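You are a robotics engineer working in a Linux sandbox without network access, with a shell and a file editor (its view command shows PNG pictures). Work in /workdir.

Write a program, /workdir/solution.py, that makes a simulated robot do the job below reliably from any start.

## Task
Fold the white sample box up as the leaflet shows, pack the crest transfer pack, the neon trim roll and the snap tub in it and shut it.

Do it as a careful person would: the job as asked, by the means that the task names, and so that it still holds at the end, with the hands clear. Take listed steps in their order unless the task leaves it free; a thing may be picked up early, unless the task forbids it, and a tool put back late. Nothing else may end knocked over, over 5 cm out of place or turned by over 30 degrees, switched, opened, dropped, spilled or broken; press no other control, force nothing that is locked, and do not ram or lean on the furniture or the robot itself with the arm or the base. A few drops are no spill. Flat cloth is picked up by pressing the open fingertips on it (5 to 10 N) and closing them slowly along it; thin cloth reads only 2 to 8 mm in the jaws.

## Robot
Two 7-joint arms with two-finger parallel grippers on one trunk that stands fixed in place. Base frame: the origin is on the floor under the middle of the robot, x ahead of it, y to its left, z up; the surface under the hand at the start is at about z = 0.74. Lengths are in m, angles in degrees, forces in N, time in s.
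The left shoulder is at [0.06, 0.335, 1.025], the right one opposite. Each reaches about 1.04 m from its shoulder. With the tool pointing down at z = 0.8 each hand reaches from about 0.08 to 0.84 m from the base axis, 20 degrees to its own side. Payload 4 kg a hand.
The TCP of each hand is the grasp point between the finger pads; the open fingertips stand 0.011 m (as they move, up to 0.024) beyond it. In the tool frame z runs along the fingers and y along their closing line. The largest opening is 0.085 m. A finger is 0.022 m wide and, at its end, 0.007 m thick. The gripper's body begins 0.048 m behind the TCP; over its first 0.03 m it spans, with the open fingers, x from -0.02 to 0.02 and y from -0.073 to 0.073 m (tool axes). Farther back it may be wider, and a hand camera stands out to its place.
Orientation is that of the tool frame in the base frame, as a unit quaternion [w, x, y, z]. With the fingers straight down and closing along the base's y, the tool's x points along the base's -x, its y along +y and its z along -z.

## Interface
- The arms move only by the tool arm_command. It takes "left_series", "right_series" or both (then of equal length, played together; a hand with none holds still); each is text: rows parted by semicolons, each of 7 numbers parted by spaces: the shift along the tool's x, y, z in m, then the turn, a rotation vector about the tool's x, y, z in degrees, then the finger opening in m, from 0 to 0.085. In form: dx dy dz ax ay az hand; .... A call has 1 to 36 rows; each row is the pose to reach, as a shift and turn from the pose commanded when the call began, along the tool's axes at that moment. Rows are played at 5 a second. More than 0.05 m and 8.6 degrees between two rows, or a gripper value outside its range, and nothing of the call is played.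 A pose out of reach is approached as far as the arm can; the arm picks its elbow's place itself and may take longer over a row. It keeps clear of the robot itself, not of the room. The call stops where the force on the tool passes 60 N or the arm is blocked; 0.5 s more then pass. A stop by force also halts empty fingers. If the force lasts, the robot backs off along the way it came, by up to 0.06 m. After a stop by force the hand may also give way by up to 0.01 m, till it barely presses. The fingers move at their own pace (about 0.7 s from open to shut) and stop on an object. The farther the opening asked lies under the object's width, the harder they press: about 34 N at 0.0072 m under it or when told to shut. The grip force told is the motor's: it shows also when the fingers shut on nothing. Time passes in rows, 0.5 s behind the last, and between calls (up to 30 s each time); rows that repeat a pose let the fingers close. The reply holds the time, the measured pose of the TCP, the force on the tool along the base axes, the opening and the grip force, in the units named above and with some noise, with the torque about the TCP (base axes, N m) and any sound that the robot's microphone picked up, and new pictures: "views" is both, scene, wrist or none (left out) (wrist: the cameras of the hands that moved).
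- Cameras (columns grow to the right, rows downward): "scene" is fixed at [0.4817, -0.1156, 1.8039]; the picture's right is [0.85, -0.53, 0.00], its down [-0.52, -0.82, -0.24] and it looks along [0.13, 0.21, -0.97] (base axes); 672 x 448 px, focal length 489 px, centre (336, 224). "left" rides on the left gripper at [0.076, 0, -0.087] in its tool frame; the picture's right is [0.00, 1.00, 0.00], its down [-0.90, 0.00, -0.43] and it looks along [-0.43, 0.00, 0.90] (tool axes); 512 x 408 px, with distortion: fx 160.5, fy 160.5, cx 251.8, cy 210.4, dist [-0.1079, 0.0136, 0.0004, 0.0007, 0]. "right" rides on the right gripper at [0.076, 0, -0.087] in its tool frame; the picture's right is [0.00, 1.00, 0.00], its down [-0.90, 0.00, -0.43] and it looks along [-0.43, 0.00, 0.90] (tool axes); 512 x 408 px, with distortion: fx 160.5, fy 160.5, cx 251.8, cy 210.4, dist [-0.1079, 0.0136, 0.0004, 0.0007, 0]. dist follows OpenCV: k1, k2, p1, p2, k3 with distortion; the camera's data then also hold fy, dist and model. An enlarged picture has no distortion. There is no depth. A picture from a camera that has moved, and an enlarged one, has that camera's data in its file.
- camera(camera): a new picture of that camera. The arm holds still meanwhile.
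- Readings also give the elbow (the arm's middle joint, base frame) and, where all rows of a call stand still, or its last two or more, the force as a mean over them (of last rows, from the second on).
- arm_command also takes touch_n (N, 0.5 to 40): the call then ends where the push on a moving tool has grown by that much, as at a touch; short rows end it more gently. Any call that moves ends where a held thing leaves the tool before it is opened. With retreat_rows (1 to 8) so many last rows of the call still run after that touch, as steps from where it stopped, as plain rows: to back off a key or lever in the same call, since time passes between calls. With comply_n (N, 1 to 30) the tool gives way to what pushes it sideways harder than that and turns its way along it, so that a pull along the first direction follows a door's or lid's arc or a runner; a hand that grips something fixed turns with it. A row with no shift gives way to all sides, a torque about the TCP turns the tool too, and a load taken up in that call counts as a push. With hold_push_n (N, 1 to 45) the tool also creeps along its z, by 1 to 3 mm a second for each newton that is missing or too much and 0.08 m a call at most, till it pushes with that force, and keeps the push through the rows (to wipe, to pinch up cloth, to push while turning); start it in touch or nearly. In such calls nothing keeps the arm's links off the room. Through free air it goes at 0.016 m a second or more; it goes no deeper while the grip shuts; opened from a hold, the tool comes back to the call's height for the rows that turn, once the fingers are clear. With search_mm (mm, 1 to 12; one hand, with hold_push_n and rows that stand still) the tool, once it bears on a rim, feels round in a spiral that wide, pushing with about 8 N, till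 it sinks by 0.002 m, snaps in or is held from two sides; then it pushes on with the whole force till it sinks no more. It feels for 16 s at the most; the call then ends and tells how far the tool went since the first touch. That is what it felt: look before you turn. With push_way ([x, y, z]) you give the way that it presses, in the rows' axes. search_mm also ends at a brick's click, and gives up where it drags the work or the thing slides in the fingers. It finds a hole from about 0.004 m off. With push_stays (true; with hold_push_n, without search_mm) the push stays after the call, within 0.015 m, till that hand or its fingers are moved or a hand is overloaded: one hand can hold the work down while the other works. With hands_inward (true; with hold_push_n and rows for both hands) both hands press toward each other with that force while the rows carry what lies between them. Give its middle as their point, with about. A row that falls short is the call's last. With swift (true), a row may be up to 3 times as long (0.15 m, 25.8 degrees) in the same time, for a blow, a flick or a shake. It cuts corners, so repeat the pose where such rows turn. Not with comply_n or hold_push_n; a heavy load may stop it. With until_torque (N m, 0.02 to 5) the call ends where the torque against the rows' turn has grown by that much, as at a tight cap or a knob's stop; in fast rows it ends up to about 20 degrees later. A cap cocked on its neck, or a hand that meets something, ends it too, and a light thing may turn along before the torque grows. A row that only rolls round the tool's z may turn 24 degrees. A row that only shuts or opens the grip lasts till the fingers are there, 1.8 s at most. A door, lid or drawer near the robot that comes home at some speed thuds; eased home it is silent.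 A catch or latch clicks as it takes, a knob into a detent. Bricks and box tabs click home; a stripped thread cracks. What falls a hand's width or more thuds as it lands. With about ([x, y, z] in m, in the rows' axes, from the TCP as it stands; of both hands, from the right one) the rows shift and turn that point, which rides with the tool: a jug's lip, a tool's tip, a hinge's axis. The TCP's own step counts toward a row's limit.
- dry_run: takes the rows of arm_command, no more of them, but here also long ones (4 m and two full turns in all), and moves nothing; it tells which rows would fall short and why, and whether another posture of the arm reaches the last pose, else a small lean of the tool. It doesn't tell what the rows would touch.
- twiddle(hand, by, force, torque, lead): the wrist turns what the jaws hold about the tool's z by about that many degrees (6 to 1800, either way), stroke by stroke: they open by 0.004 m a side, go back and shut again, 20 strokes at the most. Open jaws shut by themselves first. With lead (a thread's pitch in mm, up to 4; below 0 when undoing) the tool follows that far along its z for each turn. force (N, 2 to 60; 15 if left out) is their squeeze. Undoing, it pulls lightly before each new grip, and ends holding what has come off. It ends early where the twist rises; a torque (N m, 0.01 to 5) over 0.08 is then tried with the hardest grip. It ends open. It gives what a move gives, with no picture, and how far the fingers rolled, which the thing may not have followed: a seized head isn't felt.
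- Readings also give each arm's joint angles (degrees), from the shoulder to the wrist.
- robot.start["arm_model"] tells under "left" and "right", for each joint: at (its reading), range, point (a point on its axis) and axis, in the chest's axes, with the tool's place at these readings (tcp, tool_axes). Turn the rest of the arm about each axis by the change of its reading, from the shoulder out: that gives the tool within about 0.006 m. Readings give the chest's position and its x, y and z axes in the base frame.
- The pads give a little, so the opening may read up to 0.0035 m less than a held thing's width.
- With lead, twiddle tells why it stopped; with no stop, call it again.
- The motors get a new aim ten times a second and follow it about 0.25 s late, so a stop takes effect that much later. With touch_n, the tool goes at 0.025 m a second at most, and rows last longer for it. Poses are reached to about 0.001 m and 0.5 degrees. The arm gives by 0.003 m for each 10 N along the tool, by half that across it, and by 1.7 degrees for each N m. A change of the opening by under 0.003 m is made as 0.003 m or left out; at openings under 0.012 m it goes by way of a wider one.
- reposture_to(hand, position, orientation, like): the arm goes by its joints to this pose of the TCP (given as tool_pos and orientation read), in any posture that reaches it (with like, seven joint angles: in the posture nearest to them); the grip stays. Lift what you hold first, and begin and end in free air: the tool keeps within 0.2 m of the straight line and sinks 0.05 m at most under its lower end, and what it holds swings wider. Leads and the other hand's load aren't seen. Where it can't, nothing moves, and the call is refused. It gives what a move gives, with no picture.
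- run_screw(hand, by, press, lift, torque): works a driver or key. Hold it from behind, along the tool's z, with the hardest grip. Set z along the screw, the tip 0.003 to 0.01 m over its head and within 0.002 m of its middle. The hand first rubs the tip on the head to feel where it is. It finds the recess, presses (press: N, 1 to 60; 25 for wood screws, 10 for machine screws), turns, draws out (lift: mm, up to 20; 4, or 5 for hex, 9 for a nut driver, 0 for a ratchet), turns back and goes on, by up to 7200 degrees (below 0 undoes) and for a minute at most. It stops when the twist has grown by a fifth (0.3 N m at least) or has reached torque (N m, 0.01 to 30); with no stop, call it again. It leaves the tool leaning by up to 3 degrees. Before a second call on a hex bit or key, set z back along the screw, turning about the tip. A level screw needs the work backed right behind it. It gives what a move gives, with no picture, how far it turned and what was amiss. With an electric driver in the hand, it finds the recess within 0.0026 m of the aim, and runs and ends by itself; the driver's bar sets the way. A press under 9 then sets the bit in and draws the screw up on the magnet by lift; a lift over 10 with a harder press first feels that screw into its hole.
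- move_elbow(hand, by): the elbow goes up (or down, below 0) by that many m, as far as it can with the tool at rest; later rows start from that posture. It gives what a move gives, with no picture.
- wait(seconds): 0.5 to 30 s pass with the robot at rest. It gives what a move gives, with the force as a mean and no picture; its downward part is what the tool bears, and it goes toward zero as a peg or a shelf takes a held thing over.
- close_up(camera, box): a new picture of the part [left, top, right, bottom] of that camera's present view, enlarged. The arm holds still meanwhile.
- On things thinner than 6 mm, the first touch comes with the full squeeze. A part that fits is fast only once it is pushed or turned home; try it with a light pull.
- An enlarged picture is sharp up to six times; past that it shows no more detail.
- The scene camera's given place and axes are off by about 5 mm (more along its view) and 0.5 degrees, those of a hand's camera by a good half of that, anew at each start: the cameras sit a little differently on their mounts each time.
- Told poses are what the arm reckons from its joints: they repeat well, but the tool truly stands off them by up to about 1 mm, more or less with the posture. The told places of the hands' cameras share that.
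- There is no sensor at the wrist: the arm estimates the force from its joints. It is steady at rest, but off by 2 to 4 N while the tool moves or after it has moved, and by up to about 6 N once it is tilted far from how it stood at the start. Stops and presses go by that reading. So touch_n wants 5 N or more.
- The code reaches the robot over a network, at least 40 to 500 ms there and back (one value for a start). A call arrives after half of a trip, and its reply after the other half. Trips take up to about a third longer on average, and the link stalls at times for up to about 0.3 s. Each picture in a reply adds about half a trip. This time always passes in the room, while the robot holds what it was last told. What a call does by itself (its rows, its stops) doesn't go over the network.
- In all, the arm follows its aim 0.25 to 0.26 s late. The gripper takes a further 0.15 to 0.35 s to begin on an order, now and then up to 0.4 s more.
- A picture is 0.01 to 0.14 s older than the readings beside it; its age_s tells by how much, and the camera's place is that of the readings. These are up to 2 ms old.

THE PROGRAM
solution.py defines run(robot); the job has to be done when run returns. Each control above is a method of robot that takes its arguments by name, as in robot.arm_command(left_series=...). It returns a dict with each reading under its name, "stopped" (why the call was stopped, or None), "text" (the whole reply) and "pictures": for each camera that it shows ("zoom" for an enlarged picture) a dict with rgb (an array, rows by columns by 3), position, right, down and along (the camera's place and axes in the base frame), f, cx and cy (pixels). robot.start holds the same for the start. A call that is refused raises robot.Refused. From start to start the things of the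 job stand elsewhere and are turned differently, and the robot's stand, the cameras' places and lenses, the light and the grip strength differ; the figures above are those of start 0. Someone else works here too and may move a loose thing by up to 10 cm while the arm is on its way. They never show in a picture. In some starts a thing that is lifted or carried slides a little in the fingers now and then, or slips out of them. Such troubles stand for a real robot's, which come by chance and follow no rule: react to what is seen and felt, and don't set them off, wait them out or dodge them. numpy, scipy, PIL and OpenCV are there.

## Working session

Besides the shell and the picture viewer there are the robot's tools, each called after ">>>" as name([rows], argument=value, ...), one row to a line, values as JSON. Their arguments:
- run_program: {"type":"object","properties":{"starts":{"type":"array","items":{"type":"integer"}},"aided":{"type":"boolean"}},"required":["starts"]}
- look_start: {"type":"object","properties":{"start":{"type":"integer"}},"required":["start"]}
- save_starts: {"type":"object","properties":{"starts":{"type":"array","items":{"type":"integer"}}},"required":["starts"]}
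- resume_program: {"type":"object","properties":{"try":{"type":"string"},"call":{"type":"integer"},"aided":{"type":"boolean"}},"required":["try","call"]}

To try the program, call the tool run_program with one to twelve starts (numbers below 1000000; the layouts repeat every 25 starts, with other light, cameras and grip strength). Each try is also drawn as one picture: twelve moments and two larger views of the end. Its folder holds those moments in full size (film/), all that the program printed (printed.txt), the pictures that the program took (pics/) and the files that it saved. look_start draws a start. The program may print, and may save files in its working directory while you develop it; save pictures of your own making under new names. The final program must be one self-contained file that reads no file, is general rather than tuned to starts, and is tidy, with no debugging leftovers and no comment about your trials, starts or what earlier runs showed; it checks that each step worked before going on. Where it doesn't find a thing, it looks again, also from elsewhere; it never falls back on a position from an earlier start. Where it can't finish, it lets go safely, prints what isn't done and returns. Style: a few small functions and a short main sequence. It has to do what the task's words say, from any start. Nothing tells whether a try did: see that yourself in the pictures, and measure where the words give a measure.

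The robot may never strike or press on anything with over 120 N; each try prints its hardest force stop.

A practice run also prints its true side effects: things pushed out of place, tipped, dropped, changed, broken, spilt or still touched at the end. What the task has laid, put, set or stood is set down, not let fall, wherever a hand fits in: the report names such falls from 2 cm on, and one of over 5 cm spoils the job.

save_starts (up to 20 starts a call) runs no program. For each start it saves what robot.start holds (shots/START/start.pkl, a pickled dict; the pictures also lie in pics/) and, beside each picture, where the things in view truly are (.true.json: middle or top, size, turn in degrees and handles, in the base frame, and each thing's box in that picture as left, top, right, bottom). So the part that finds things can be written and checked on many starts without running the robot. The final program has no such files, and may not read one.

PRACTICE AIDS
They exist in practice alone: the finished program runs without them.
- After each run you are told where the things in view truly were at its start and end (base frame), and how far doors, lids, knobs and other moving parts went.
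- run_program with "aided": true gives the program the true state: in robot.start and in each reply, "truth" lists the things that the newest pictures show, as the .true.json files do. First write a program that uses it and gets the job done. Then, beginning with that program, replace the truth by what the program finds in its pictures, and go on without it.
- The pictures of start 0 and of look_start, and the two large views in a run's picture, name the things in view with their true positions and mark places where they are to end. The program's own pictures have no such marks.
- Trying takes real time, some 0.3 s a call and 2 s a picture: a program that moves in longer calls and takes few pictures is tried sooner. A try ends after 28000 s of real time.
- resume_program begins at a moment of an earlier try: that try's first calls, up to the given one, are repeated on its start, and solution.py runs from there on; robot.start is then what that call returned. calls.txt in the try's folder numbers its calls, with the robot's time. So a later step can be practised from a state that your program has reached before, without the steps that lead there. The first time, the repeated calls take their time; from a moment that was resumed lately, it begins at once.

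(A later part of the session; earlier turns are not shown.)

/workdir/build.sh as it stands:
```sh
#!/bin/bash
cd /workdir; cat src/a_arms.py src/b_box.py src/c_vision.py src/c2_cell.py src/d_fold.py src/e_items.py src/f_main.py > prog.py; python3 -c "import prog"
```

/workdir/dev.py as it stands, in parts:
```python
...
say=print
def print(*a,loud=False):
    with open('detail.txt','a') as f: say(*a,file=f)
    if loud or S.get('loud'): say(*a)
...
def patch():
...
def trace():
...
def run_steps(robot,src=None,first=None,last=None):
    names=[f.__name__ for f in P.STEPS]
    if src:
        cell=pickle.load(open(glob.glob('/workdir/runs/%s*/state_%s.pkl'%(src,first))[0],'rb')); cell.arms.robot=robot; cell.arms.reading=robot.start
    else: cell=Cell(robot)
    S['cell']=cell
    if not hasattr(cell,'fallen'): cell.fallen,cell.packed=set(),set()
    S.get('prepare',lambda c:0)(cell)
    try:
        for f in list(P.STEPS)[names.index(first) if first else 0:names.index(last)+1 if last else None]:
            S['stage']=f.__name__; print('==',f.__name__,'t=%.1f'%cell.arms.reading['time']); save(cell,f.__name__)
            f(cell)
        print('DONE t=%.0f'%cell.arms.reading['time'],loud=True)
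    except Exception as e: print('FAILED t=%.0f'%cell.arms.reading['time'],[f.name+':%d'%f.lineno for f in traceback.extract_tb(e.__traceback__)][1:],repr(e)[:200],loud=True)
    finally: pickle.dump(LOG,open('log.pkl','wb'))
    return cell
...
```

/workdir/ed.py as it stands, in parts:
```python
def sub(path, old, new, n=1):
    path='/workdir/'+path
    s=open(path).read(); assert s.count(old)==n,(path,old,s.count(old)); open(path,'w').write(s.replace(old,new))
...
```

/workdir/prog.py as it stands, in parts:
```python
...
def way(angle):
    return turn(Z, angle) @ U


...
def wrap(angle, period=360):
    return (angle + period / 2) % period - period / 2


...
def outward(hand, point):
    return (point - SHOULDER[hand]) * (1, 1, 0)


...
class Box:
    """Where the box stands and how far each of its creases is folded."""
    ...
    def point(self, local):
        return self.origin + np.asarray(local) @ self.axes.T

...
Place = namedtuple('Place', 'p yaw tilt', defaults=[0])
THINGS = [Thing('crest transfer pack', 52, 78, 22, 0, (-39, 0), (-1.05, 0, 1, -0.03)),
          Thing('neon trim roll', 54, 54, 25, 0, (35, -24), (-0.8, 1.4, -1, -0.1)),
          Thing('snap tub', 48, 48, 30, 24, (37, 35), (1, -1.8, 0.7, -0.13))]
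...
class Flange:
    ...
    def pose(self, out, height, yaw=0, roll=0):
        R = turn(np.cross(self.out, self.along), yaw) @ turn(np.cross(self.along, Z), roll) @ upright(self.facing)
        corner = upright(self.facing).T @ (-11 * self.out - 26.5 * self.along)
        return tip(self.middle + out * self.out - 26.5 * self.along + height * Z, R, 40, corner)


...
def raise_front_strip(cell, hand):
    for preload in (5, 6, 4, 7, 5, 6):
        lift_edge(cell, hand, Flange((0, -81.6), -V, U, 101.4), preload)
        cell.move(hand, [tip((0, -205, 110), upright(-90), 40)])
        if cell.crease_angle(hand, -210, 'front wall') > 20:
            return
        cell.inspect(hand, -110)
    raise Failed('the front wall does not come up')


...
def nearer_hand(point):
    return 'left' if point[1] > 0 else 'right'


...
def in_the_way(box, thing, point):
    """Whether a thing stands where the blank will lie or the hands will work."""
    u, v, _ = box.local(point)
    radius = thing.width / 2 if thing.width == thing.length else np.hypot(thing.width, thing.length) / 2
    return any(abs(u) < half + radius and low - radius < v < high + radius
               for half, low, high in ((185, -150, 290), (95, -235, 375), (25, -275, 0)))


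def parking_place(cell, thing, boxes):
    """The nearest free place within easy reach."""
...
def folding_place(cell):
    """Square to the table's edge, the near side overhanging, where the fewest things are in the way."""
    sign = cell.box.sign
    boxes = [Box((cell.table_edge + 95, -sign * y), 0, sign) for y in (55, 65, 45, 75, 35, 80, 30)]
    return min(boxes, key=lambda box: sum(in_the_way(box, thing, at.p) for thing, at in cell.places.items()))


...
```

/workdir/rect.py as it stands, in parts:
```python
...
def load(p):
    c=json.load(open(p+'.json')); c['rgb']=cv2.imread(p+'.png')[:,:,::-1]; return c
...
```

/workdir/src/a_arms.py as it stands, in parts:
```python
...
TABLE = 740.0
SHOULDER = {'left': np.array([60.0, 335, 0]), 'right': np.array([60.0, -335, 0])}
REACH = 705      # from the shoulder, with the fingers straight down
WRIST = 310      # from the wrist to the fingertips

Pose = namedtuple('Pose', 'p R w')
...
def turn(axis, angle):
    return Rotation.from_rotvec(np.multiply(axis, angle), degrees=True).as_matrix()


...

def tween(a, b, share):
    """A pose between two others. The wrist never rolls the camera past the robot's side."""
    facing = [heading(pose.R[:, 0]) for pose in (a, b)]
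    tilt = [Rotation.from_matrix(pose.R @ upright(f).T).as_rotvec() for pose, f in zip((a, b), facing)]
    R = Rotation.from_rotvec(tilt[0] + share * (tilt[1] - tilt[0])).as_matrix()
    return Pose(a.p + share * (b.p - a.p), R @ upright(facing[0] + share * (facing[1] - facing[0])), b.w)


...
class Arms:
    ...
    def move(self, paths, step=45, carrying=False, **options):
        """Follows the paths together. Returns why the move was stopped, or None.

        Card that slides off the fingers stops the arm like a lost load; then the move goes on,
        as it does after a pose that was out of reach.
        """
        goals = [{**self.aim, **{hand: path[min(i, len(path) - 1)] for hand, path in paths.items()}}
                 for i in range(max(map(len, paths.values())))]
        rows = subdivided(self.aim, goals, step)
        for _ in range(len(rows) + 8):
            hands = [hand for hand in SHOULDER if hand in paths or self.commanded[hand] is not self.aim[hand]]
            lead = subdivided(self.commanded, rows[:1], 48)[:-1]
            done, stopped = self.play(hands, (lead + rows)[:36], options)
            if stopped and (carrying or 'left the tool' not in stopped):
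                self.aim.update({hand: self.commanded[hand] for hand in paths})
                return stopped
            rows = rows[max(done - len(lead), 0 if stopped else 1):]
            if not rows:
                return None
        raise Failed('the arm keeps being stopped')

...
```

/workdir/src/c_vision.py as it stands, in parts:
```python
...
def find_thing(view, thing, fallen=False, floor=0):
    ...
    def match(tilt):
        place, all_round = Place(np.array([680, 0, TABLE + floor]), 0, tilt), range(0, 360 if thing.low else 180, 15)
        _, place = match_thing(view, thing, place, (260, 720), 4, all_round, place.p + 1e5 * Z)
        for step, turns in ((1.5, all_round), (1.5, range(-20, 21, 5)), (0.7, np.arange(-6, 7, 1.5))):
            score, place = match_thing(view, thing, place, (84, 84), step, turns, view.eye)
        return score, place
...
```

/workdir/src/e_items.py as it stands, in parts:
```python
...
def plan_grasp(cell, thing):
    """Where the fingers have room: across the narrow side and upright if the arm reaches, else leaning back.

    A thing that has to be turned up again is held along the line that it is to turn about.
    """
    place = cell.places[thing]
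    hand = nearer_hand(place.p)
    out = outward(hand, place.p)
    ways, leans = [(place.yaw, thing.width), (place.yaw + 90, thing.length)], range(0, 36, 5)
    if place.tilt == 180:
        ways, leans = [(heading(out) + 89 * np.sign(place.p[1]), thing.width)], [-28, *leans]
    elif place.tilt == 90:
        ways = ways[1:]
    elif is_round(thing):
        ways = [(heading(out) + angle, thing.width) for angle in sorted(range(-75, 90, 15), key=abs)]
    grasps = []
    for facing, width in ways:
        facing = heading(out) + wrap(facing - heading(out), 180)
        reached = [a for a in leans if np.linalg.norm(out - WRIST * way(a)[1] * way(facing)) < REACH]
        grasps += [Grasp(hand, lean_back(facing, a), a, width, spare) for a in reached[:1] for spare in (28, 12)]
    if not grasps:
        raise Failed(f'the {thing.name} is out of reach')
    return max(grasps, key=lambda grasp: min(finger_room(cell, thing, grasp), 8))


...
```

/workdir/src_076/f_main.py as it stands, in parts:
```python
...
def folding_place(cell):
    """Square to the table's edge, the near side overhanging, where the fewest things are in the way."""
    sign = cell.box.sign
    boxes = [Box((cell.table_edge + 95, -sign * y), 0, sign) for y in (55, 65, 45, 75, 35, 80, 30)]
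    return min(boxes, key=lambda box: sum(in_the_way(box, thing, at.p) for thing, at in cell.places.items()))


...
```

```bash
cd /workdir && cat > e9.py <<'E'
from ed import *
sub('src/a_arms.py',"""SHOULDER = {'left': np.array([60.0, 335, 0]), 'right': np.array([60.0, -335, 0])}
REACH = 705      # from the shoulder, with the fingers straight down
WRIST = 310      # from the wrist to the fingertips
""","""SHOULDER = {'left': np.array([60.0, 335, 1025]), 'right': np.array([60.0, -335, 1025])}
ARM = 727        # from the shoulder to the wrist, with the elbow still a little bent
WRIST = 310      # from the wrist to the grasp point
REACH = 705      # an easy reach from the shoulder, with the fingers straight down
""")
sub('src/a_arms.py','''def tween(a, b, share):''','''def within_reach(hand, pose):
    """Leans the hand back about its fingertips as far as it takes for the arm to reach the pose."""
    for lean in np.arange(0, 20, 0.25):
        R = turn(-V, lean) @ pose.R
        p = pose.p + 24 * (pose.R - R) @ Z
        if np.linalg.norm(p - WRIST * R @ Z - SHOULDER[hand]) < ARM:
            break
    return Pose(p, R, pose.w)


def tween(a, b, share):''')
sub('src/a_arms.py',"""        goals = [{**self.aim,""","""        paths = {hand: [within_reach(hand, pose) for pose in path] for hand, path in paths.items()}
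        goals = [{**self.aim,""")
sub('src/f_main.py',"""    sign = cell.box.sign
    boxes = [Box((cell.table_edge + 95, -sign * y), 0, sign) for y""","""    sign, x = cell.box.sign, np.clip(560, cell.table_edge + 70, cell.table_edge + 95)
    boxes = [Box((x, -sign * y), 0, sign) for y""")
sub('src/e_items.py',"range(0, 36, 5)","range(0, 51, 5)")
sub('src/c_vision.py',"np.array([680, 0, TABLE + floor])","np.array([720, 0, TABLE + floor])")
sub('src/c_vision.py',"(260, 720)","(320, 720)")
E
python3 e9.py && ./build.sh && cat > solution.py <<'E'
import sys,os; sys.path.insert(0,'/workdir')
from dev import *
def run(robot):
    patch(); trace()
    n=int(os.getcwd().split('start')[-1]) if 'start' in os.getcwd() else -1
    x={48:605,24:630}.get(n)
    say('cwd',os.getcwd(),x)
    if x:
        fp=P.folding_place
        def forced(cell):
            b=fp(cell); b.origin[0]=x; return b
        P.folding_place=forced
    run_steps(robot)
E
sed -n 1,30p vt_start.py
```

```text
# find_blank / find_thing / table edge on the start pictures
import pickle,json,time,sys,numpy as np
from prog import *
np.set_printoptions(precision=1,suppress=True,linewidth=170)
import prog
SC=[]; mt=prog.match_thing
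def m2(*a): r=mt(*a); SC.append(r[0]); return r
prog.match_thing=m2
for s in eval(sys.argv[1]):
    st=pickle.load(open('shots/%d/start.pkl'%s,'rb')); T={t['name']:t for c in ('scene','left','right') for t in json.load(open('shots/%d/pics/000_%s.true.json'%(s,c)))['things']}
    vs=[View(st['pictures'][h],np.zeros(6)) for h in('left','right')]
    t=time.time(); b=find_blank(vs) if len(sys.argv)>2 else None; tb=T['white sample box']
    o='%2d %.1fs '%(s,time.time()-t)+(str(b.origin[:2]-1000*np.array(tb['centre'][:2]))+' %.1f'%wrap(b.yaw+(b.sign<0)*180-tb['yaw']) if b else 'None')+' e%.0f'%find_table_edge(vs)
    for th in THINGS:
        o+=' |'
        for v in vs:
            p=find_thing(v,th); tt=T[th.name]
            o+=' %.2f:'%SC[-1]+('-' if p is None else '%.0f,%.0f'%tuple(p.p[:2]-1000*np.array(tt['centre'][:2]))+(',%.0f°'%wrap(p.yaw-tt['yaw']-90,180) if th.width!=th.length else ''))
    print(o,flush=True)
```

>>> run_program(starts=[23,48,24,49], aided=true)

```text
start 23: the program ran to its end; ended at 643 s after 288 calls; force stops 0; side effects: none; picture: runs/089_start23/film.png
truly, at the start (base frame, m): white sample box middle [0.669, 0.103, 0.741], turned 168.0 degrees; crest transfer pack middle [0.631, 0.351, 0.751], turned 95.0 degrees; white sample box inside top [0.668, 0.102, 0.743], turned 168.0 degrees; neon trim roll middle [0.688, -0.285, 0.752], turned -2.0 degrees; snap tub middle [0.796, -0.301, 0.755], turned 169.0 degrees; white sample box lid flap middle [0.607, -0.193, 0.741], turned to 0.0 degrees (shut 90.0, open 0.0); white sample box right lid wing middle [0.528, -0.081, 0.741], turned to 0.0 degrees (shut 90.0, open 0.0); white sample box right side middle [0.56, 0.126, 0.741], turned to 0.0 degrees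 (shut 90.0, open 0.0); white sample box right front ear middle [0.582, 0.231, 0.741], turned to -0.0 degrees (shut 90.0, open 0.0); white sample box lid middle [0.627, -0.099, 0.741], turned to 0.0 degrees (shut 90.0, open 0.0); white sample box right back ear middle [0.539, 0.023, 0.741], turned to 0.0 degrees (shut 90.0, open 0.0); white sample box front wall middle [0.69, 0.207, 0.741], turned to -0.0 degrees (shut 90.0, open 0.0); white sample box wall top middle [0.696, 0.234, 0.741], turned to -0.0 degrees (shut 90.0, open 0.0); white sample box left lid wing middle [0.724, -0.122, 0.741], turned to 0.0 degrees (shut 90.0, open 0.0); white sample box inner wall middle [0.701, 0.26, 0.741], turned to 0.0 degrees (shut 90.0, open 0.0); white sample box back wall middle [0.647, 0.0, 0.741], turned to -0.0 degrees (shut 90.0, open 0.0)
truly, at the end (base frame, m): white sample box inside top [0.575, 0.033, 0.743], turned 178.0 degrees; white sample box wall top middle [0.578, 0.113, 0.79], turned to 90.0 degrees (shut 90.0, open 0.0); white sample box front wall middle [0.578, 0.117, 0.766], turned to 89.4 degrees (shut 90.0, open 0.0); white sample box lid flap middle [0.578, 0.105, 0.773], turned to 87.9 degrees (shut 90.0, open 0.0); white sample box inner wall middle [0.578, 0.11, 0.766], turned to 89.1 degrees (shut 90.0, open 0.0); white sample box lid middle [0.575, 0.028, 0.791], turned to 91.4 degrees (shut 90.0, open 0.0); white sample box left lid wing middle [0.657, 0.028, 0.773], turned to 89.6 degrees (shut 90.0, open 0.0); white sample box left side middle [0.662, 0.031, 0.766], turned to 89.2 degrees (shut 90.0, open 0.0); white sample box right side middle [0.488, 0.038, 0.766], turned to 89.2 degrees (shut 90.0, open 0.0); white sample box back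 wall middle [0.572, -0.048, 0.766], turned to 87.2 degrees (shut 90.0, open 0.0)
truly, parts that move: white sample box lid flap turns from 90 (shut) to 0 (open) degrees: 0 at the start, 0 to 101.3 on the way, 87.9 at the end; white sample box right lid wing turns from 90 (shut) to 0 (open) degrees: 0 at the start, -1.7 to 154.6 on the way, 91.1 at the end; white sample box right side turns from 90 (shut) to 0 (open) degrees: 0 at the start, -1.4 to 145.8 on the way, 89.2 at the end; white sample box right front ear turns from 90 (shut) to 0 (open) degrees: -0 at the start, -27 to 158 on the way, 89.6 at the end; white sample box lid turns from 90 (shut) to 0 (open) degrees: 0 at the start, 0 to 91.4 on the way, 91.4 at the end; white sample box right back ear turns from 90 (shut) to 0 (open) degrees: 0 at the start, -27 to 151.9 on the way, 89.4 at the end; white sample box front wall turns from 90 (shut) to 0 (open) degrees: -0 at the start, -0 to 90.7 on the way, 89.4 at the end; white sample box wall top turns from 90 (shut) to 0 (open) degrees: -0 at the start, -0 to 97.2 on the way, 90 at the end
cwd /workdir/runs/089_start23 None
DONE t=643

start 48: the program ran to its end; ended at 669 s after 298 calls; force stops 0; side effects: none; picture: runs/089_start48/film.png
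truly, at the start (base frame, m): white sample box middle [0.669, 0.103, 0.741], turned 168.0 degrees; crest transfer pack middle [0.631, 0.351, 0.751], turned 95.0 degrees; white sample box inside top [0.668, 0.102, 0.743], turned 168.0 degrees; neon trim roll middle [0.688, -0.285, 0.752], turned -2.0 degrees; snap tub middle [0.796, -0.301, 0.755], turned 169.0 degrees; white sample box right side middle [0.56, 0.126, 0.741], turned to 0.0 degrees (shut 90.0, open 0.0); white sample box right front ear middle [0.582, 0.231, 0.741], turned to -0.0 degrees (shut 90.0, open 0.0); white sample box lid flap middle [0.607, -0.193, 0.741], turned to 0.0 degrees (shut 90.0, open 0.0); white sample box right lid wing middle [0.528, -0.081, 0.741], turned to 0.0 degrees (shut 90.0, open 0.0); white sample box right back ear middle [0.539, 0.023, 0.741], turned to 0.0 degrees (shut 90.0, open 0.0); white sample box front wall middle [0.69, 0.207, 0.741], turned to -0.0 degrees (shut 90.0, open 0.0); white sample box lid middle [0.627, -0.099, 0.741], turned to 0.0 degrees (shut 90.0, open 0.0); white sample box wall top middle [0.696, 0.234, 0.741], turned to -0.0 degrees (shut 90.0, open 0.0); white sample box inner wall middle [0.701, 0.26, 0.741], turned to 0.0 degrees (shut 90.0, open 0.0); white sample box back wall middle [0.647, 0.0, 0.741], turned to -0.0 degrees (shut 90.0, open 0.0); white sample box left lid wing middle [0.724, -0.122, 0.741], turned to 0.0 degrees (shut 90.0, open 0.0)
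truly, at the end (base frame, m): white sample box inside top [0.6, 0.029, 0.743], turned 179.0 degrees; white sample box wall top middle [0.602, 0.11, 0.79], turned to 90.4 degrees (shut 90.0, open 0.0); white sample box front wall middle [0.602, 0.113, 0.766], turned to 89.4 degrees (shut 90.0, open 0.0); white sample box lid flap middle [0.602, 0.101, 0.773], turned to 87.7 degrees (shut 90.0, open 0.0); white sample box inner wall middle [0.602, 0.106, 0.766], turned to 88.8 degrees (shut 90.0, open 0.0); white sample box lid middle [0.6, 0.024, 0.791], turned to 91.7 degrees (shut 90.0, open 0.0); white sample box left lid wing middle [0.682, 0.025, 0.772], turned to 89.8 degrees (shut 90.0, open 0.0); white sample box left side middle [0.687, 0.029, 0.766], turned to 89.2 degrees (shut 90.0, open 0.0); white sample box right side middle [0.514, 0.033, 0.766], turned to 89.2 degrees (shut 90.0, open 0.0); white sample box back wall middle [0.599, -0.052, 0.766], turned to 87.3 degrees (shut 90.0, open 0.0)
truly, parts that move: white sample box right side turns from 90 (shut) to 0 (open) degrees: 0 at the start, -0.3 to 146.5 on the way, 89.2 at the end; white sample box right front ear turns from 90 (shut) to 0 (open) degrees: -0 at the start, -27.9 to 156.6 on the way, 89.6 at the end; white sample box lid flap turns from 90 (shut) to 0 (open) degrees: 0 at the start, 0 to 101.7 on the way, 87.7 at the end; white sample box right lid wing turns from 90 (shut) to 0 (open) degrees: 0 at the start, -0.5 to 155.9 on the way, 91.8 at the end; white sample box right back ear turns from 90 (shut) to 0 (open) degrees: 0 at the start, -27.9 to 150.9 on the way, 89.4 at the end; white sample box front wall turns from 90 (shut) to 0 (open) degrees: -0 at the start, -0 to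 90.6 on the way, 89.4 at the end; white sample box lid turns from 90 (shut) to 0 (open) degrees: 0 at the start, 0 to 91.7 on the way, 91.7 at the end; white sample box wall top turns from 90 (shut) to 0 (open) degrees: -0 at the start, -0 to 97.8 on the way, 90.4 at the end
cwd /workdir/runs/089_start48 605
DONE t=668

start 24: the program ran to its end; ended at 716 s after 314 calls; force stops 0; side effects: none; picture: runs/089_start24/film.png
truly, at the start (base frame, m): white sample box middle [0.656, 0.124, 0.741], turned 163.0 degrees; crest transfer pack middle [0.697, 0.401, 0.751], turned 117.0 degrees; white sample box inside top [0.655, 0.122, 0.743], turned 163.0 degrees; neon trim roll middle [0.817, -0.173, 0.752], turned -142.0 degrees; snap tub middle [0.675, -0.317, 0.755], turned -67.0 degrees; white sample box right side middle [0.55, 0.157, 0.741], turned to 0.0 degrees (shut 90.0, open 0.0); white sample box right front ear middle [0.581, 0.259, 0.741], turned to -0.0 degrees (shut 90.0, open 0.0); white sample box lid flap middle [0.567, -0.165, 0.741], turned to 0.0 degrees (shut 90.0, open 0.0); white sample box right back ear middle [0.519, 0.056, 0.741], turned to 0.0 degrees (shut 90.0, open 0.0); white sample box front wall middle [0.687, 0.225, 0.741], turned to -0.0 degrees (shut 90.0, open 0.0); white sample box right lid wing middle [0.498, -0.046, 0.741], turned to 0.0 degrees (shut 90.0, open 0.0); white sample box lid middle [0.595, -0.073, 0.741], turned to 0.0 degrees (shut 90.0, open 0.0); white sample box wall top middle [0.695, 0.251, 0.741], turned to -0.0 degrees (shut 90.0, open 0.0); white sample box inner wall middle [0.703, 0.277, 0.741], turned to 0.0 degrees (shut 90.0, open 0.0); white sample box left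 lid wing middle [0.69, -0.106, 0.741], turned to 0.0 degrees (shut 90.0, open 0.0); white sample box back wall middle [0.624, 0.023, 0.741], turned to -0.0 degrees (shut 90.0, open 0.0)
truly, at the end (base frame, m): white sample box middle [0.628, 0.053, 0.741], turned 178.0 degrees; white sample box inside top [0.628, 0.052, 0.743], turned 178.0 degrees; white sample box wall top middle [0.631, 0.132, 0.79], turned to 88.3 degrees (shut 90.0, open 0.0); white sample box front wall middle [0.631, 0.135, 0.766], turned to 89.4 degrees (shut 90.0, open 0.0); white sample box inner wall middle [0.631, 0.128, 0.766], turned to 90.9 degrees (shut 90.0, open 0.0); white sample box lid flap middle [0.631, 0.124, 0.771], turned to 87.4 degrees (shut 90.0, open 0.0); white sample box lid middle [0.628, 0.046, 0.79], turned to 92.1 degrees (shut 90.0, open 0.0); white sample box left lid wing middle [0.71, 0.046, 0.772], turned to 88.6 degrees (shut 90.0, open 0.0); white sample box right lid wing middle [0.546, 0.053, 0.772], turned to 90.7 degrees (shut 90.0, open 0.0); white sample box left side middle [0.715, 0.05, 0.766], turned to 89.1 degrees (shut 90.0, open 0.0); white sample box right side middle [0.541, 0.057, 0.766], turned to 89.1 degrees (shut 90.0, open 0.0); white sample box back wall middle [0.624, -0.029, 0.766], turned to 87.3 degrees (shut 90.0, open 0.0)
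truly, parts that move: white sample box right side turns from 90 (shut) to 0 (open) degrees: 0 at the start, 0 to 146.4 on the way, 89.1 at the end; white sample box right front ear turns from 90 (shut) to 0 (open) degrees: -0 at the start, -27.9 to 158.4 on the way, 89.6 at the end; white sample box lid flap turns from 90 (shut) to 0 (open) degrees: 0 at the start, 0 to 102.5 on the way, 87.4 at the end; white sample box right back ear turns from 90 (shut) to 0 (open) degrees: 0 at the start, -27.9 to 150.4 on the way, 89.4 at the end; white sample box front wall turns from 90 (shut) to 0 (open) degrees: -0 at the start, -0 to 90.7 on the way, 89.4 at the end; white sample box right lid wing turns from 90 (shut) to 0 (open) degrees: 0 at the start, 0 to 154.3 on the way, 90.7 at the end; white sample box lid turns from 90 (shut) to 0 (open) degrees: 0 at the start, -0.1 to 92.1 on the way, 92.1 at the end; white sample box wall top turns from 90 (shut) to 0 (open) degrees: -0 at the start, -0 to 97.9 on the way, 88.3 at the end
cwd /workdir/runs/089_start24 630
DONE t=716

start 49: the program ran to its end; ended at 780 s after 298 calls; force stops 0; side effects: none; picture: runs/089_start49/film.png
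truly, at the start (base frame, m): white sample box middle [0.656, 0.124, 0.741], turned 163.0 degrees; crest transfer pack middle [0.697, 0.401, 0.751], turned 117.0 degrees; white sample box inside top [0.655, 0.122, 0.743], turned 163.0 degrees; neon trim roll middle [0.817, -0.173, 0.752], turned -142.0 degrees; snap tub middle [0.675, -0.317, 0.755], turned -67.0 degrees; white sample box right side middle [0.55, 0.157, 0.741], turned to 0.0 degrees (shut 90.0, open 0.0); white sample box right front ear middle [0.581, 0.259, 0.741], turned to -0.0 degrees (shut 90.0, open 0.0); white sample box right back ear middle [0.519, 0.056, 0.741], turned to 0.0 degrees (shut 90.0, open 0.0); white sample box front wall middle [0.687, 0.225, 0.741], turned to -0.0 degrees (shut 90.0, open 0.0); white sample box wall top middle [0.695, 0.251, 0.741], turned to -0.0 degrees (shut 90.0, open 0.0); white sample box lid flap middle [0.567, -0.165, 0.741], turned to 0.0 degrees (shut 90.0, open 0.0); white sample box right lid wing middle [0.498, -0.046, 0.741], turned to 0.0 degrees (shut 90.0, open 0.0); white sample box inner wall middle [0.703, 0.277, 0.741], turned to 0.0 degrees (shut 90.0, open 0.0); white sample box back wall middle [0.624, 0.023, 0.741], turned to -0.0 degrees (shut 90.0, open 0.0); white sample box lid middle [0.595, -0.073, 0.741], turned to 0.0 degrees (shut 90.0, open 0.0); white sample box left side middle [0.761, 0.091, 0.741], turned to 0.0 degrees (shut 90.0, open 0.0)
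truly, at the end (base frame, m): white sample box middle [0.557, 0.057, 0.741], turned -173.0 degrees; white sample box inside top [0.557, 0.055, 0.743], turned -173.0 degrees; white sample box wall top middle [0.548, 0.135, 0.79], turned to 89.8 degrees (shut 90.0, open 0.0); white sample box front wall middle [0.547, 0.138, 0.766], turned to 89.4 degrees (shut 90.0, open 0.0); white sample box lid flap middle [0.549, 0.126, 0.772], turned to 87.5 degrees (shut 90.0, open 0.0); white sample box inner wall middle [0.548, 0.131, 0.766], turned to 89.3 degrees (shut 90.0, open 0.0); white sample box lid middle [0.558, 0.05, 0.79], turned to 92.0 degrees (shut 90.0, open 0.0); white sample box left lid wing middle [0.639, 0.063, 0.772], turned to 89.2 degrees (shut 90.0, open 0.0); white sample box left side middle [0.643, 0.067, 0.766], turned to 89.2 degrees (shut 90.0, open 0.0); white sample box right side middle [0.471, 0.046, 0.766], turned to 89.2 degrees (shut 90.0, open 0.0); white sample box back wall middle [0.567, -0.025, 0.766], turned to 87.3 degrees (shut 90.0, open 0.0)
truly, parts that move: white sample box right side turns from 90 (shut) to 0 (open) degrees: 0 at the start, -1.7 to 146.5 on the way, 89.2 at the end; white sample box right front ear turns from 90 (shut) to 0 (open) degrees: -0 at the start, -27.9 to 154.2 on the way, 89.6 at the end; white sample box right back ear turns from 90 (shut) to 0 (open) degrees: 0 at the start, -27.9 to 150.7 on the way, 89.4 at the end; white sample box front wall turns from 90 (shut) to 0 (open) degrees: -0 at the start, -0 to 90.7 on the way, 89.4 at the end; white sample box wall top turns from 90 (shut) to 0 (open) degrees: -0 at the start, -0 to 97.8 on the way, 89.8 at the end; white sample box lid flap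 turns from 90 (shut) to 0 (open) degrees: 0 at the start, 0 to 103.1 on the way, 87.5 at the end; white sample box right lid wing turns from 90 (shut) to 0 (open) degrees: 0 at the start, -2.6 to 148.7 on the way, 88.1 at the end; white sample box inner wall turns from 90 (shut) to 0 (open) degrees: 0 at the start, 0 to 107.9 on the way, 89.3 at the end
cwd /workdir/runs/089_start49 None
DONE t=780
```

```bash
cd /workdir; python3 summ.py 089; grep -E "seen|==" runs/089_start49/detail.txt | cut -c1-130; grep -E "seen|==" runs/089_start23/detail.txt | cut -c1-130 | sed -n '9,60p'
```

```text
089_start23 table=30 cameras=36 blank=41 sides=64 ears=87 wall=84 edges=92 lid=38 all=101 lid=66
    roll t=526 [611.3  50.4] 0 t0 err [-0.7 -5.6]
    outlines ['-87.5', '-84.5']
089_start24 table=31 cameras=37 blank=84 sides=65 ears=89 wall=111 edges=95 lid=41 all=89 lid=68
    roll t=609 [667.2  67.2] 0 t0 err [ 1.2 -5.8]
   TRUE MOVE snap tub [ 640. -349.  755.] -> [ 643. -307.  755.] tilt 0
    outlines ['-86.5', '-86.5']
089_start48 table=30 cameras=35 blank=41 sides=64 ears=88 wall=106 edges=94 lid=41 all=100 lid=65
    outlines ['-87.0', '-87.5']
089_start49 table=34 cameras=44 blank=53 sides=71 ears=103 wall=94 edges=107 lid=44 all=148 lid=75
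    roll t=640 [592.7  77.5] 0 t0 err [ 0.7 -5.5]
    outlines ['-86.5', '-86.5']
== survey_table t=0.0
== calibrate_cameras t=34.2
   seen t=38 l n=70 654.7,120.1,-16.6 err -1.3,-3.9,0.4 
   seen t=44 l n=92 654.2,124.4,-17.1 err -1.8,0.4,-0.1 
   seen t=49 l n=76 654.9,122.8,-16.9 err -1.1,-1.2,0.1 
   seen t=60 r n=98 657.6,124.3,-17.0 err 1.6,0.3,0.0 
   seen t=66 r n=158 655.0,127.1,-17.0 err -1.0,3.1,0.0 
   seen t=71 r n=102 651.8,124.4,-16.9 err -4.2,0.4,0.1 
== place_blank t=78.4
   seen t=108 l n=178 655.8,123.8,-17.0 err -0.2,-0.2,0.0 
   seen t=126 l n=170 580.4,51.9,-0.4 err 0.4,-0.1,-0.4 
== fold_sides t=131.0
   seen t=138 l n=134 580.2,51.9,-0.3 err 0.2,-0.1,-0.3 
   seen t=171 l n=103 578.6,52.2,0.1 err 0.6,-0.8,0.1 *fs 85/85
   seen t=202 l n=90 580.0,51.9,0.0 err 0.0,-0.1,0.0 *ns 86/86
== fold_ears t=201.9
   seen t=224 l n=95 580.1,51.7,-0.0 err 0.1,-0.3,-0.0 *ffe 90/90
   seen t=245 l n=104 582.2,51.0,-1.0 err 1.2,0.0,0.0 *nfe 91/91
   seen t=256 r n=124 580.0,49.4,-0.9 err 0.0,-0.6,0.1 
   seen t=278 r n=135 580.0,49.7,-0.9 err -0.0,-0.3,0.1 *fbe 91/90
   seen t=299 r n=127 580.0,49.6,-0.9 err 0.0,-0.4,0.1 *nbe 90/89
== lock_front_wall t=305.1
   seen t=311 l n=110 581.4,50.5,-1.0 err 0.4,-0.5,-0.0 
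== fold_lid_edges t=399.3
   seen t=402 r n=141 578.9,50.7,-0.7 err -0.1,-0.3,0.3 
   seen t=410 r n=75 579.0,51.2,-0.6 err -0.0,-0.8,0.4 
   seen t=443 r n=69 579.1,50.9,-0.9 err 0.1,-1.1,0.1 *fwg 89/90
   seen t=473 r n=76 559.1,52.8,7.2 err -0.9,-1.2,0.2 *nwg 87/88
   seen t=500 r n=43 559.1,53.9,7.2 err -0.9,-0.1,0.2 *f 49/50
== raise_lid t=506.1
   seen t=508 l n=111 560.4,54.5,6.7 err 1.4,-0.5,-0.3 
   seen t=550 l n=101 559.4,54.8,6.8 err 1.4,-0.2,-0.2 *bw 39/38
== pack_all t=550.4
== shut_lid t=698.9
   seen t=702 l n=89 559.2,54.7,6.9 err 1.2,-0.3,-0.1 *bw 38/38
== withdraw t=773.7
== place_blank t=65.3
   seen t=88 l n=192 667.6,103.2,-11.7 err -1.4,0.2,0.3 
   seen t=103 l n=180 576.0,32.3,-0.8 err -1.0,0.3,0.2 
== fold_sides t=106.1
   seen t=112 l n=109 576.0,32.6,-0.9 err -1.0,0.6,0.1 
   seen t=141 l n=108 574.4,32.9,-0.4 err -0.6,0.9,0.6 *fs 85/85
   seen t=170 l n=86 575.7,32.8,-0.5 err -0.3,0.8,0.5 *ns 86/86
== fold_ears t=169.9
   seen t=188 l n=96 575.8,32.2,-0.4 err -0.2,0.2,-0.4 *ffe 89/89
   seen t=205 l n=104 578.5,30.2,-2.0 err -0.5,0.2,0.0 *nfe 94/94
   seen t=214 r n=136 577.7,27.3,-2.3 err -0.3,-1.7,-0.3 
   seen t=235 r n=146 577.8,27.4,-2.3 err -0.2,-1.6,-0.3 *fbe 90/89
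   seen t=253 r n=146 577.8,27.6,-2.2 err -0.2,-1.4,-0.2 *nbe 91/90
== lock_front_wall t=257.4
   seen t=263 l n=102 576.7,29.5,-2.0 err -1.3,0.5,0.0 
== fold_lid_edges t=341.8
   seen t=344 r n=137 576.6,27.5,-2.2 err -0.4,-1.5,-0.2 
   seen t=350 r n=78 576.5,27.3,-2.3 err 0.5,-1.7,-0.3 
   seen t=378 r n=74 576.4,27.2,-2.8 err 0.4,-1.8,-0.8 *fwg 90/90
   seen t=405 r n=65 576.9,27.0,-2.6 err -0.1,-2.0,-0.6 *nwg 91/92
   seen t=429 r n=61 577.9,28.9,-2.9 err 0.9,-1.1,0.1 *f 48/50
== raise_lid t=433.3
   seen t=435 l n=111 576.5,30.4,-2.6 err -0.5,0.4,0.4 f 55/50
   seen t=471 l n=88 575.6,32.0,-2.4 err -0.4,0.0,-0.4 *bw 39/37
== pack_all t=471.4
== shut_lid t=572.1
   seen t=574 l n=76 575.8,31.7,-2.4 err -0.2,-0.3,-0.4 *bw 38/37
== withdraw t=637.8
```

```bash
cd /workdir && sed -n '/== place_blank/,/== pack_all/p' runs/089_start24/detail.txt | cut -c1-140; for s in 24 48; do echo; awk '/square_sides/{f=1} /seat_tabs/{f=0} f' runs/089_start$s/trace.txt | cut -c1-150 | head -16; done
```

```text
== place_blank t=67.9
   roll t=71 [ 816.8 -173.7] 0 t0 err [-0.2 -0.7] 
   roll t=73 [ 816.8 -173.7] 0 t0 err [-0.2 -0.7] 
   TRUE MOVE neon trim roll [ 817. -173.  752.] -> [ 730. -410.  752.] tilt 0
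   roll t=90 [ 730.  -410.2] 0 t0 err [ 0.  -0.2] 
   roll t=92 [ 729.3 -410.3] 0 t0 err [-0.7 -0.3] 
   TRUE MOVE snap tub [ 675. -317.  755.] -> [ 754. -335.  755.] tilt 0
   tub t=97 [ 753.8 -335.5] 0 t0 err [-0.2 -0.5] 
   tub t=100 [ 753.3 -335.3] 0 t0 err [-0.7 -0.3] 
   TRUE MOVE snap tub [ 754. -335.  755.] -> [ 640. -349.  755.] tilt 0
   tub t=115 [ 640.2 -349.5] 0 t0 err [ 0.2 -0.5] 
   seen t=120 l n=186 655.3,123.1,-17.2 err -0.7,-0.9,-0.2 
   seen t=136 l n=187 621.1,55.3,-3.9 err 0.1,-0.7,0.1 
   seen t=149 l n=184 629.5,53.3,0.0 err -0.5,-0.7,0.0 
== fold_sides t=152.1
   seen t=158 l n=131 629.0,53.4,0.0 err -0.0,-0.6,0.0 
   seen t=188 l n=114 627.3,53.9,0.7 err 0.3,-0.1,-0.3 *fs 85/85
   seen t=217 l n=103 628.8,53.6,0.6 err -0.2,-0.4,-0.4 *ns 87/86
== fold_ears t=217.0
   seen t=236 l n=98 628.7,52.9,0.7 err -0.3,-1.1,-0.3 *ffe 90/90
   seen t=254 l n=119 632.1,51.0,-1.0 err 0.1,-1.0,0.0 *nfe 93/93
   seen t=263 r n=138 630.9,49.5,-0.9 err -0.1,-1.5,0.1 
   seen t=283 r n=143 630.9,49.3,-0.8 err -0.1,-1.7,0.2 *fbe 91/89
   seen t=301 r n=146 630.6,49.4,-0.9 err -0.4,-1.6,0.1 *nbe 90/89
== lock_front_wall t=305.9
   seen t=311 l n=115 630.6,50.4,-1.1 err -0.4,-0.6,-0.1 
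   seen t=346 l n=115 630.5,49.5,-0.8 err -0.5,-0.5,0.2 wt 0/8
   t=399.8 ['seat_tabs']  ['heard: click, click']
== fold_lid_edges t=417.1
   seen t=419 r n=144 629.9,47.2,-0.9 err -0.1,-1.8,0.1 
   seen t=426 r n=79 630.0,47.3,-0.9 err -0.0,-0.7,0.1 
   seen t=455 r n=72 629.6,47.0,-1.4 err 0.6,-1.0,-0.4 *fwg 89/89
   seen t=483 r n=70 630.0,47.1,-1.1 err -0.0,-0.9,-0.1 *nwg 91/91
   seen t=508 r n=54 630.6,48.0,-1.5 err -0.4,-1.0,0.5 *f 49/50
== raise_lid t=512.5
   seen t=514 l n=119 630.6,48.6,-1.7 err 0.6,-1.4,0.3 
   TRUE MOVE snap tub [ 640. -349.  755.] -> [ 643. -307.  755.] tilt 0
   seen t=554 l n=113 630.7,49.3,-1.2 err 0.7,-0.7,-0.2 *bw 37/37
== pack_all t=553.6

t=320.4 ['square_sides'] r e[ 6.6  3.8 20.6] F[-0.6 -0.4 30.1] w0.0  
t=324.1 ['lift_edge'] l e[ 1.3 -0.3  4.6] F[-1.5 -0.3  7.7] w40.5 | r e[ 6.6  3.8 20.6] F[-0.4 -0.1 29.8] w0.0  
t=325.8 ['lift_edge'] l e[2.6 5.3 5.8] F[-0.5  6.6  9.9] w40.5 | r e[ 6.6  3.8 20.6] F[-0.4 -0.1 29.7] w0.0  
t=333.9 ['lift_edge'] r e[ 6.8  3.  20.7] F[-0.3 -1.4 30. ] w0.0  
t=338.4 ['lift_edge'] r e[ 6.8  3.  20.7] F[-0.4 -1.5 30.1] w0.0  
t=339.5 ['raise_front_strip'] r e[ 6.8  3.  20.7] F[-0.1 -0.9 29.8] w0.0  
t=343.2 ['look_down'] r e[ 6.8  3.  20.7] F[-0.4 -1.  30. ] w0.0  
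t=345.7 ['look_down'] r e[ 6.8  3.  20.7] F[-0.2 -0.8 29.9] w0.0  
t=350.7 ['lift_edge'] l e[ 0.8 -1.   4.6] F[-3.3  0.6 10.5] w40.5 | r e[ 6.8  3.  20.7] F[-0.1 -0.9 29.6] w0.0  
t=352.4 ['lift_edge'] l e[2.7 5.4 5.9] F[ 0.3  6.5 10.2] w40.0 | r e[ 6.8  3.  20.7] F[-0.1 -1.1 29.7] w0.0  
t=360.3 ['lift_edge'] r e[ 6.9  2.7 20.7] F[-0.4 -1.5 30.1] w0.0  
t=364.9 ['lift_edge'] r e[ 6.9  2.7 20.7] F[-0.3 -1.4 30. ] w0.0  
t=366.0 ['raise_front_strip'] r e[ 6.9  2.7 20.7] F[-0.2 -1.4 30.1] w0.0  
t=369.7 ['look_down'] r e[ 7.   2.7 20.7] F[-0.2 -1.4 30. ] w0.0  
t=372.0 ['stand_front_wall'] r e[ 7.   2.7 20.7] F[-0.3 -1.6 30. ] w0.0  
t=375.8 ['stand_front_wall'] r e[ 7.   2.7 20.7] F[-0.1 -1.4 29.8] w0.0  

t=271.0 ['square_sides'] r e[ 6.6  3.7 20.9] F[-1.3 -4.3 30.9] w0.0  
t=274.6 ['lift_edge'] l e[ 0.5 -0.1  4. ] F[-0.7 -1.2  9.6] w40.5 | r e[ 6.6  3.7 20.9] F[-1.2 -4.2 30.9] w0.0  
t=276.2 ['lift_edge'] l e[2.5 4.2 5.1] F[ 2.5  5.5 11.7] w40.5 | r e[ 6.6  3.7 20.9] F[-1.1 -4.2 30.9] w0.0  
t=284.1 ['lift_edge'] r e[ 6.7  3.4 20.9] F[-1.4 -4.8 31.2] w0.0  
t=288.6 ['lift_edge'] r e[ 6.7  3.5 20.9] F[-1.4 -4.7 31.3] w0.0  
t=289.6 ['raise_front_strip'] r e[ 6.7  3.5 20.9] F[-1.3 -4.7 31.4] w0.0  
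t=293.2 ['look_down'] r e[ 6.8  3.5 20.9] F[-1.3 -4.6 31.2] w0.0  
t=295.6 ['look_down'] r e[ 6.8  3.5 20.9] F[-1.3 -4.5 31.1] w0.0  
t=300.4 ['lift_edge'] l e[ 0.5 -0.1  3.9] F[-1.4  0.  12.4] w40.7 | r e[ 6.8  3.5 20.9] F[-1.  -4.3 30.9] w0.0  
t=302.0 ['lift_edge'] l e[2.4 5.1 5. ] F[ 3.6  6.9 11.6] w40.5 | r e[ 6.8  3.5 20.9] F[-1.1 -4.4 30.8] w0.0  
t=309.9 ['lift_edge'] l e[1.  3.  0.1] F[2.6 4.3 3.4] w40.0 | r e[ 6.8  3.2 20.9] F[-1.3 -4.9 31.2] w0.0  
t=314.4 ['lift_edge'] r e[ 6.8  3.2 20.9] F[-1.4 -5.1 31.4] w0.0  
t=315.4 ['raise_front_strip'] r e[ 6.8  3.2 20.9] F[-1.  -4.7 30.9] w0.0  
t=319.0 ['look_down'] r e[ 6.9  3.2 20.9] F[-1.4 -4.9 31.2] w0.0  
t=321.1 ['stand_front_wall'] r e[ 6.9  3.3 20.9] F[-1.6 -4.9 31.4] w0.0  
t=324.8 ['stand_front_wall'] r e[ 6.9  3.3 20.9] F[-1.3 -4.7 31.1] w0.0  
```

```bash
cd /workdir && cat > e10.py <<'E'
from ed import *
sub('src/f_main.py',"np.clip(560, cell.table_edge + 70","np.clip(630, cell.table_edge + 70")
sub('src/e_items.py',"(25, -275, 0)","(25, -275, 440)")
sub('src/d_fold.py',"(5, 6, 4, 7, 5, 6)","(5, 6, 7, 4, 6, 8)")
E
python3 e10.py && ./build.sh && cat > parksim.py <<'E'
import json,numpy as np,types,sys
from prog import *
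import prog as P
rng=np.random.default_rng(0)
def layout(s):
    T={t['name']:t for c in ('scene','left','right') for t in json.load(open('shots/%d/pics/000_%s.true.json'%(s,c)))['things']}
    return 1000*np.array(T['white sample box']['centre']),T['white sample box']['yaw'],[1000*np.array(T[t.name]['centre']) for t in THINGS],510 if s>22 else 458
def sim(c,yaw,ps,e,show=False):
    cell=types.SimpleNamespace(box=Box(c,wrap(yaw,180),1 if abs(wrap(yaw))<90 else -1),table_edge=e,places={t:Place(np.array([*p[:2],740.]),0) for t,p in zip(THINGS,ps)})
    goal=folding_place(cell); o=[]
    for t in THINGS:
        if in_the_way(goal,t,cell.places[t].p):
            q=parking_place(cell,t,[cell.box,goal]); o.append((t.name[-4:],cell.places[t].p[:2].round().tolist(),q[:2].tolist())); cell.places[t]=Place(q,0)
    for t in THINGS:
        p=cell.places[t].p
        if np.linalg.norm(outward(nearer_hand(p),p))>REACH:
            q=parking_place(cell,t,[goal]); o.append(('near',t.name[-4:],q[:2].tolist()))
        cell.places[t]=Place(goal.point((*t.spot,0)),0)
    if show: print(show,goal.origin[:2],o)
L=[layout(s) for s in range(25)]
if len(sys.argv)>1:
    for s,l in enumerate(L): sim(*l,show=str(s))
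for name,idx,dx in (('normal',[i for i in range(23) if i!=19],0),('normal far',[i for i in range(23) if i!=19],50),('mirrored',[19,23,24],0),('mirrored 560',[23,24],50)):
    bad=0;N=60
    for k in range(N):
        c,yaw,ps,e=L[idx[k%len(idx)]]; ps=[p+dx*U for p in ps]; j=rng.integers(3); ps[j]=ps[j]+way(rng.uniform(0,360))*rng.uniform(30,100)
        try: sim(c+dx*U,yaw,ps,e+dx)
        except Failed: bad+=1
    print(name,bad,'/',N,flush=True)
E
OMP_NUM_THREADS=1 python3 parksim.py 1
```

```text
0 [553. -65.] [('roll', [572.0, -278.0], [573.0, -380.0])]
1 [553. -45.] []
2 [553. -55.] [('pack', [693.0, 358.0], [693.0, 370.0])]
3 [553. -55.] [(' tub', [505.0, -323.0], [558.0, -365.0]), ('near', 'pack', [723.0, 445.0])]
4 [553. -55.] []
5 [553. -55.] [(' tub', [568.0, -292.0], [588.0, -365.0]), ('near', 'pack', [738.0, 370.0])]
6 [553. -55.] [('pack', [581.0, 333.0], [633.0, 415.0]), ('near', 'roll', [738.0, -380.0])]
7 [553. -55.] [('roll', [551.0, -286.0], [618.0, -320.0])]
8 [553. -55.] [(' tub', [548.0, -215.0], [603.0, -320.0]), ('near', 'pack', [738.0, 370.0]), ('near', 'roll', [723.0, -245.0])]
9 [553. -55.] [('roll', [581.0, -228.0], [618.0, -320.0]), (' tub', [710.0, -210.0], [723.0, -290.0])]
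10 [553. -45.] []
11 [553. -55.] [('near', 'pack', [738.0, 295.0])]
12 [553. -55.] [('near', 'pack', [738.0, 295.0]), ('near', 'roll', [738.0, -320.0])]
13 [553. -55.] [('pack', [612.0, 337.0], [633.0, 370.0]), ('near', ' tub', [738.0, -290.0])]
14 [553. -55.] [('near', 'pack', [738.0, 340.0]), ('near', ' tub', [738.0, -305.0])]
15 [553. -55.] [('pack', [607.0, 280.0], [633.0, 370.0]), ('roll', [532.0, -331.0], [558.0, -365.0]), ('near', ' tub', [723.0, -230.0])]
16 [553. -55.] [(' tub', [625.0, -235.0], [618.0, -320.0])]
17 [553. -30.] [('near', 'pack', [738.0, 385.0])]
18 [553. -55.] [('pack', [613.0, 393.0], [633.0, 400.0]), ('near', 'roll', [678.0, -245.0])]
19 [553.  55.] [('roll', [514.0, -371.0], [558.0, -425.0]), (' tub', [637.0, -307.0], [633.0, -350.0])]
20 [553. -55.] [('near', ' tub', [738.0, -335.0])]
21 [553. -65.] [(' tub', [582.0, -321.0], [588.0, -365.0]), ('near', 'roll', [738.0, -320.0])]
22 [553. -55.] [('pack', [714.0, 233.0], [708.0, 295.0])]
23 [605.  55.] [('pack', [631.0, 351.0], [640.0, 400.0]), ('roll', [688.0, -285.0], [685.0, -350.0]), ('near', ' tub', [730.0, -305.0])]
24 [605.  55.] [(' tub', [675.0, -317.0], [670.0, -350.0]), ('near', 'roll', [730.0, -440.0])]
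normal 0 / 60
normal far 1 / 60
mirrored 0 / 60
mirrored 560 9 / 60
```

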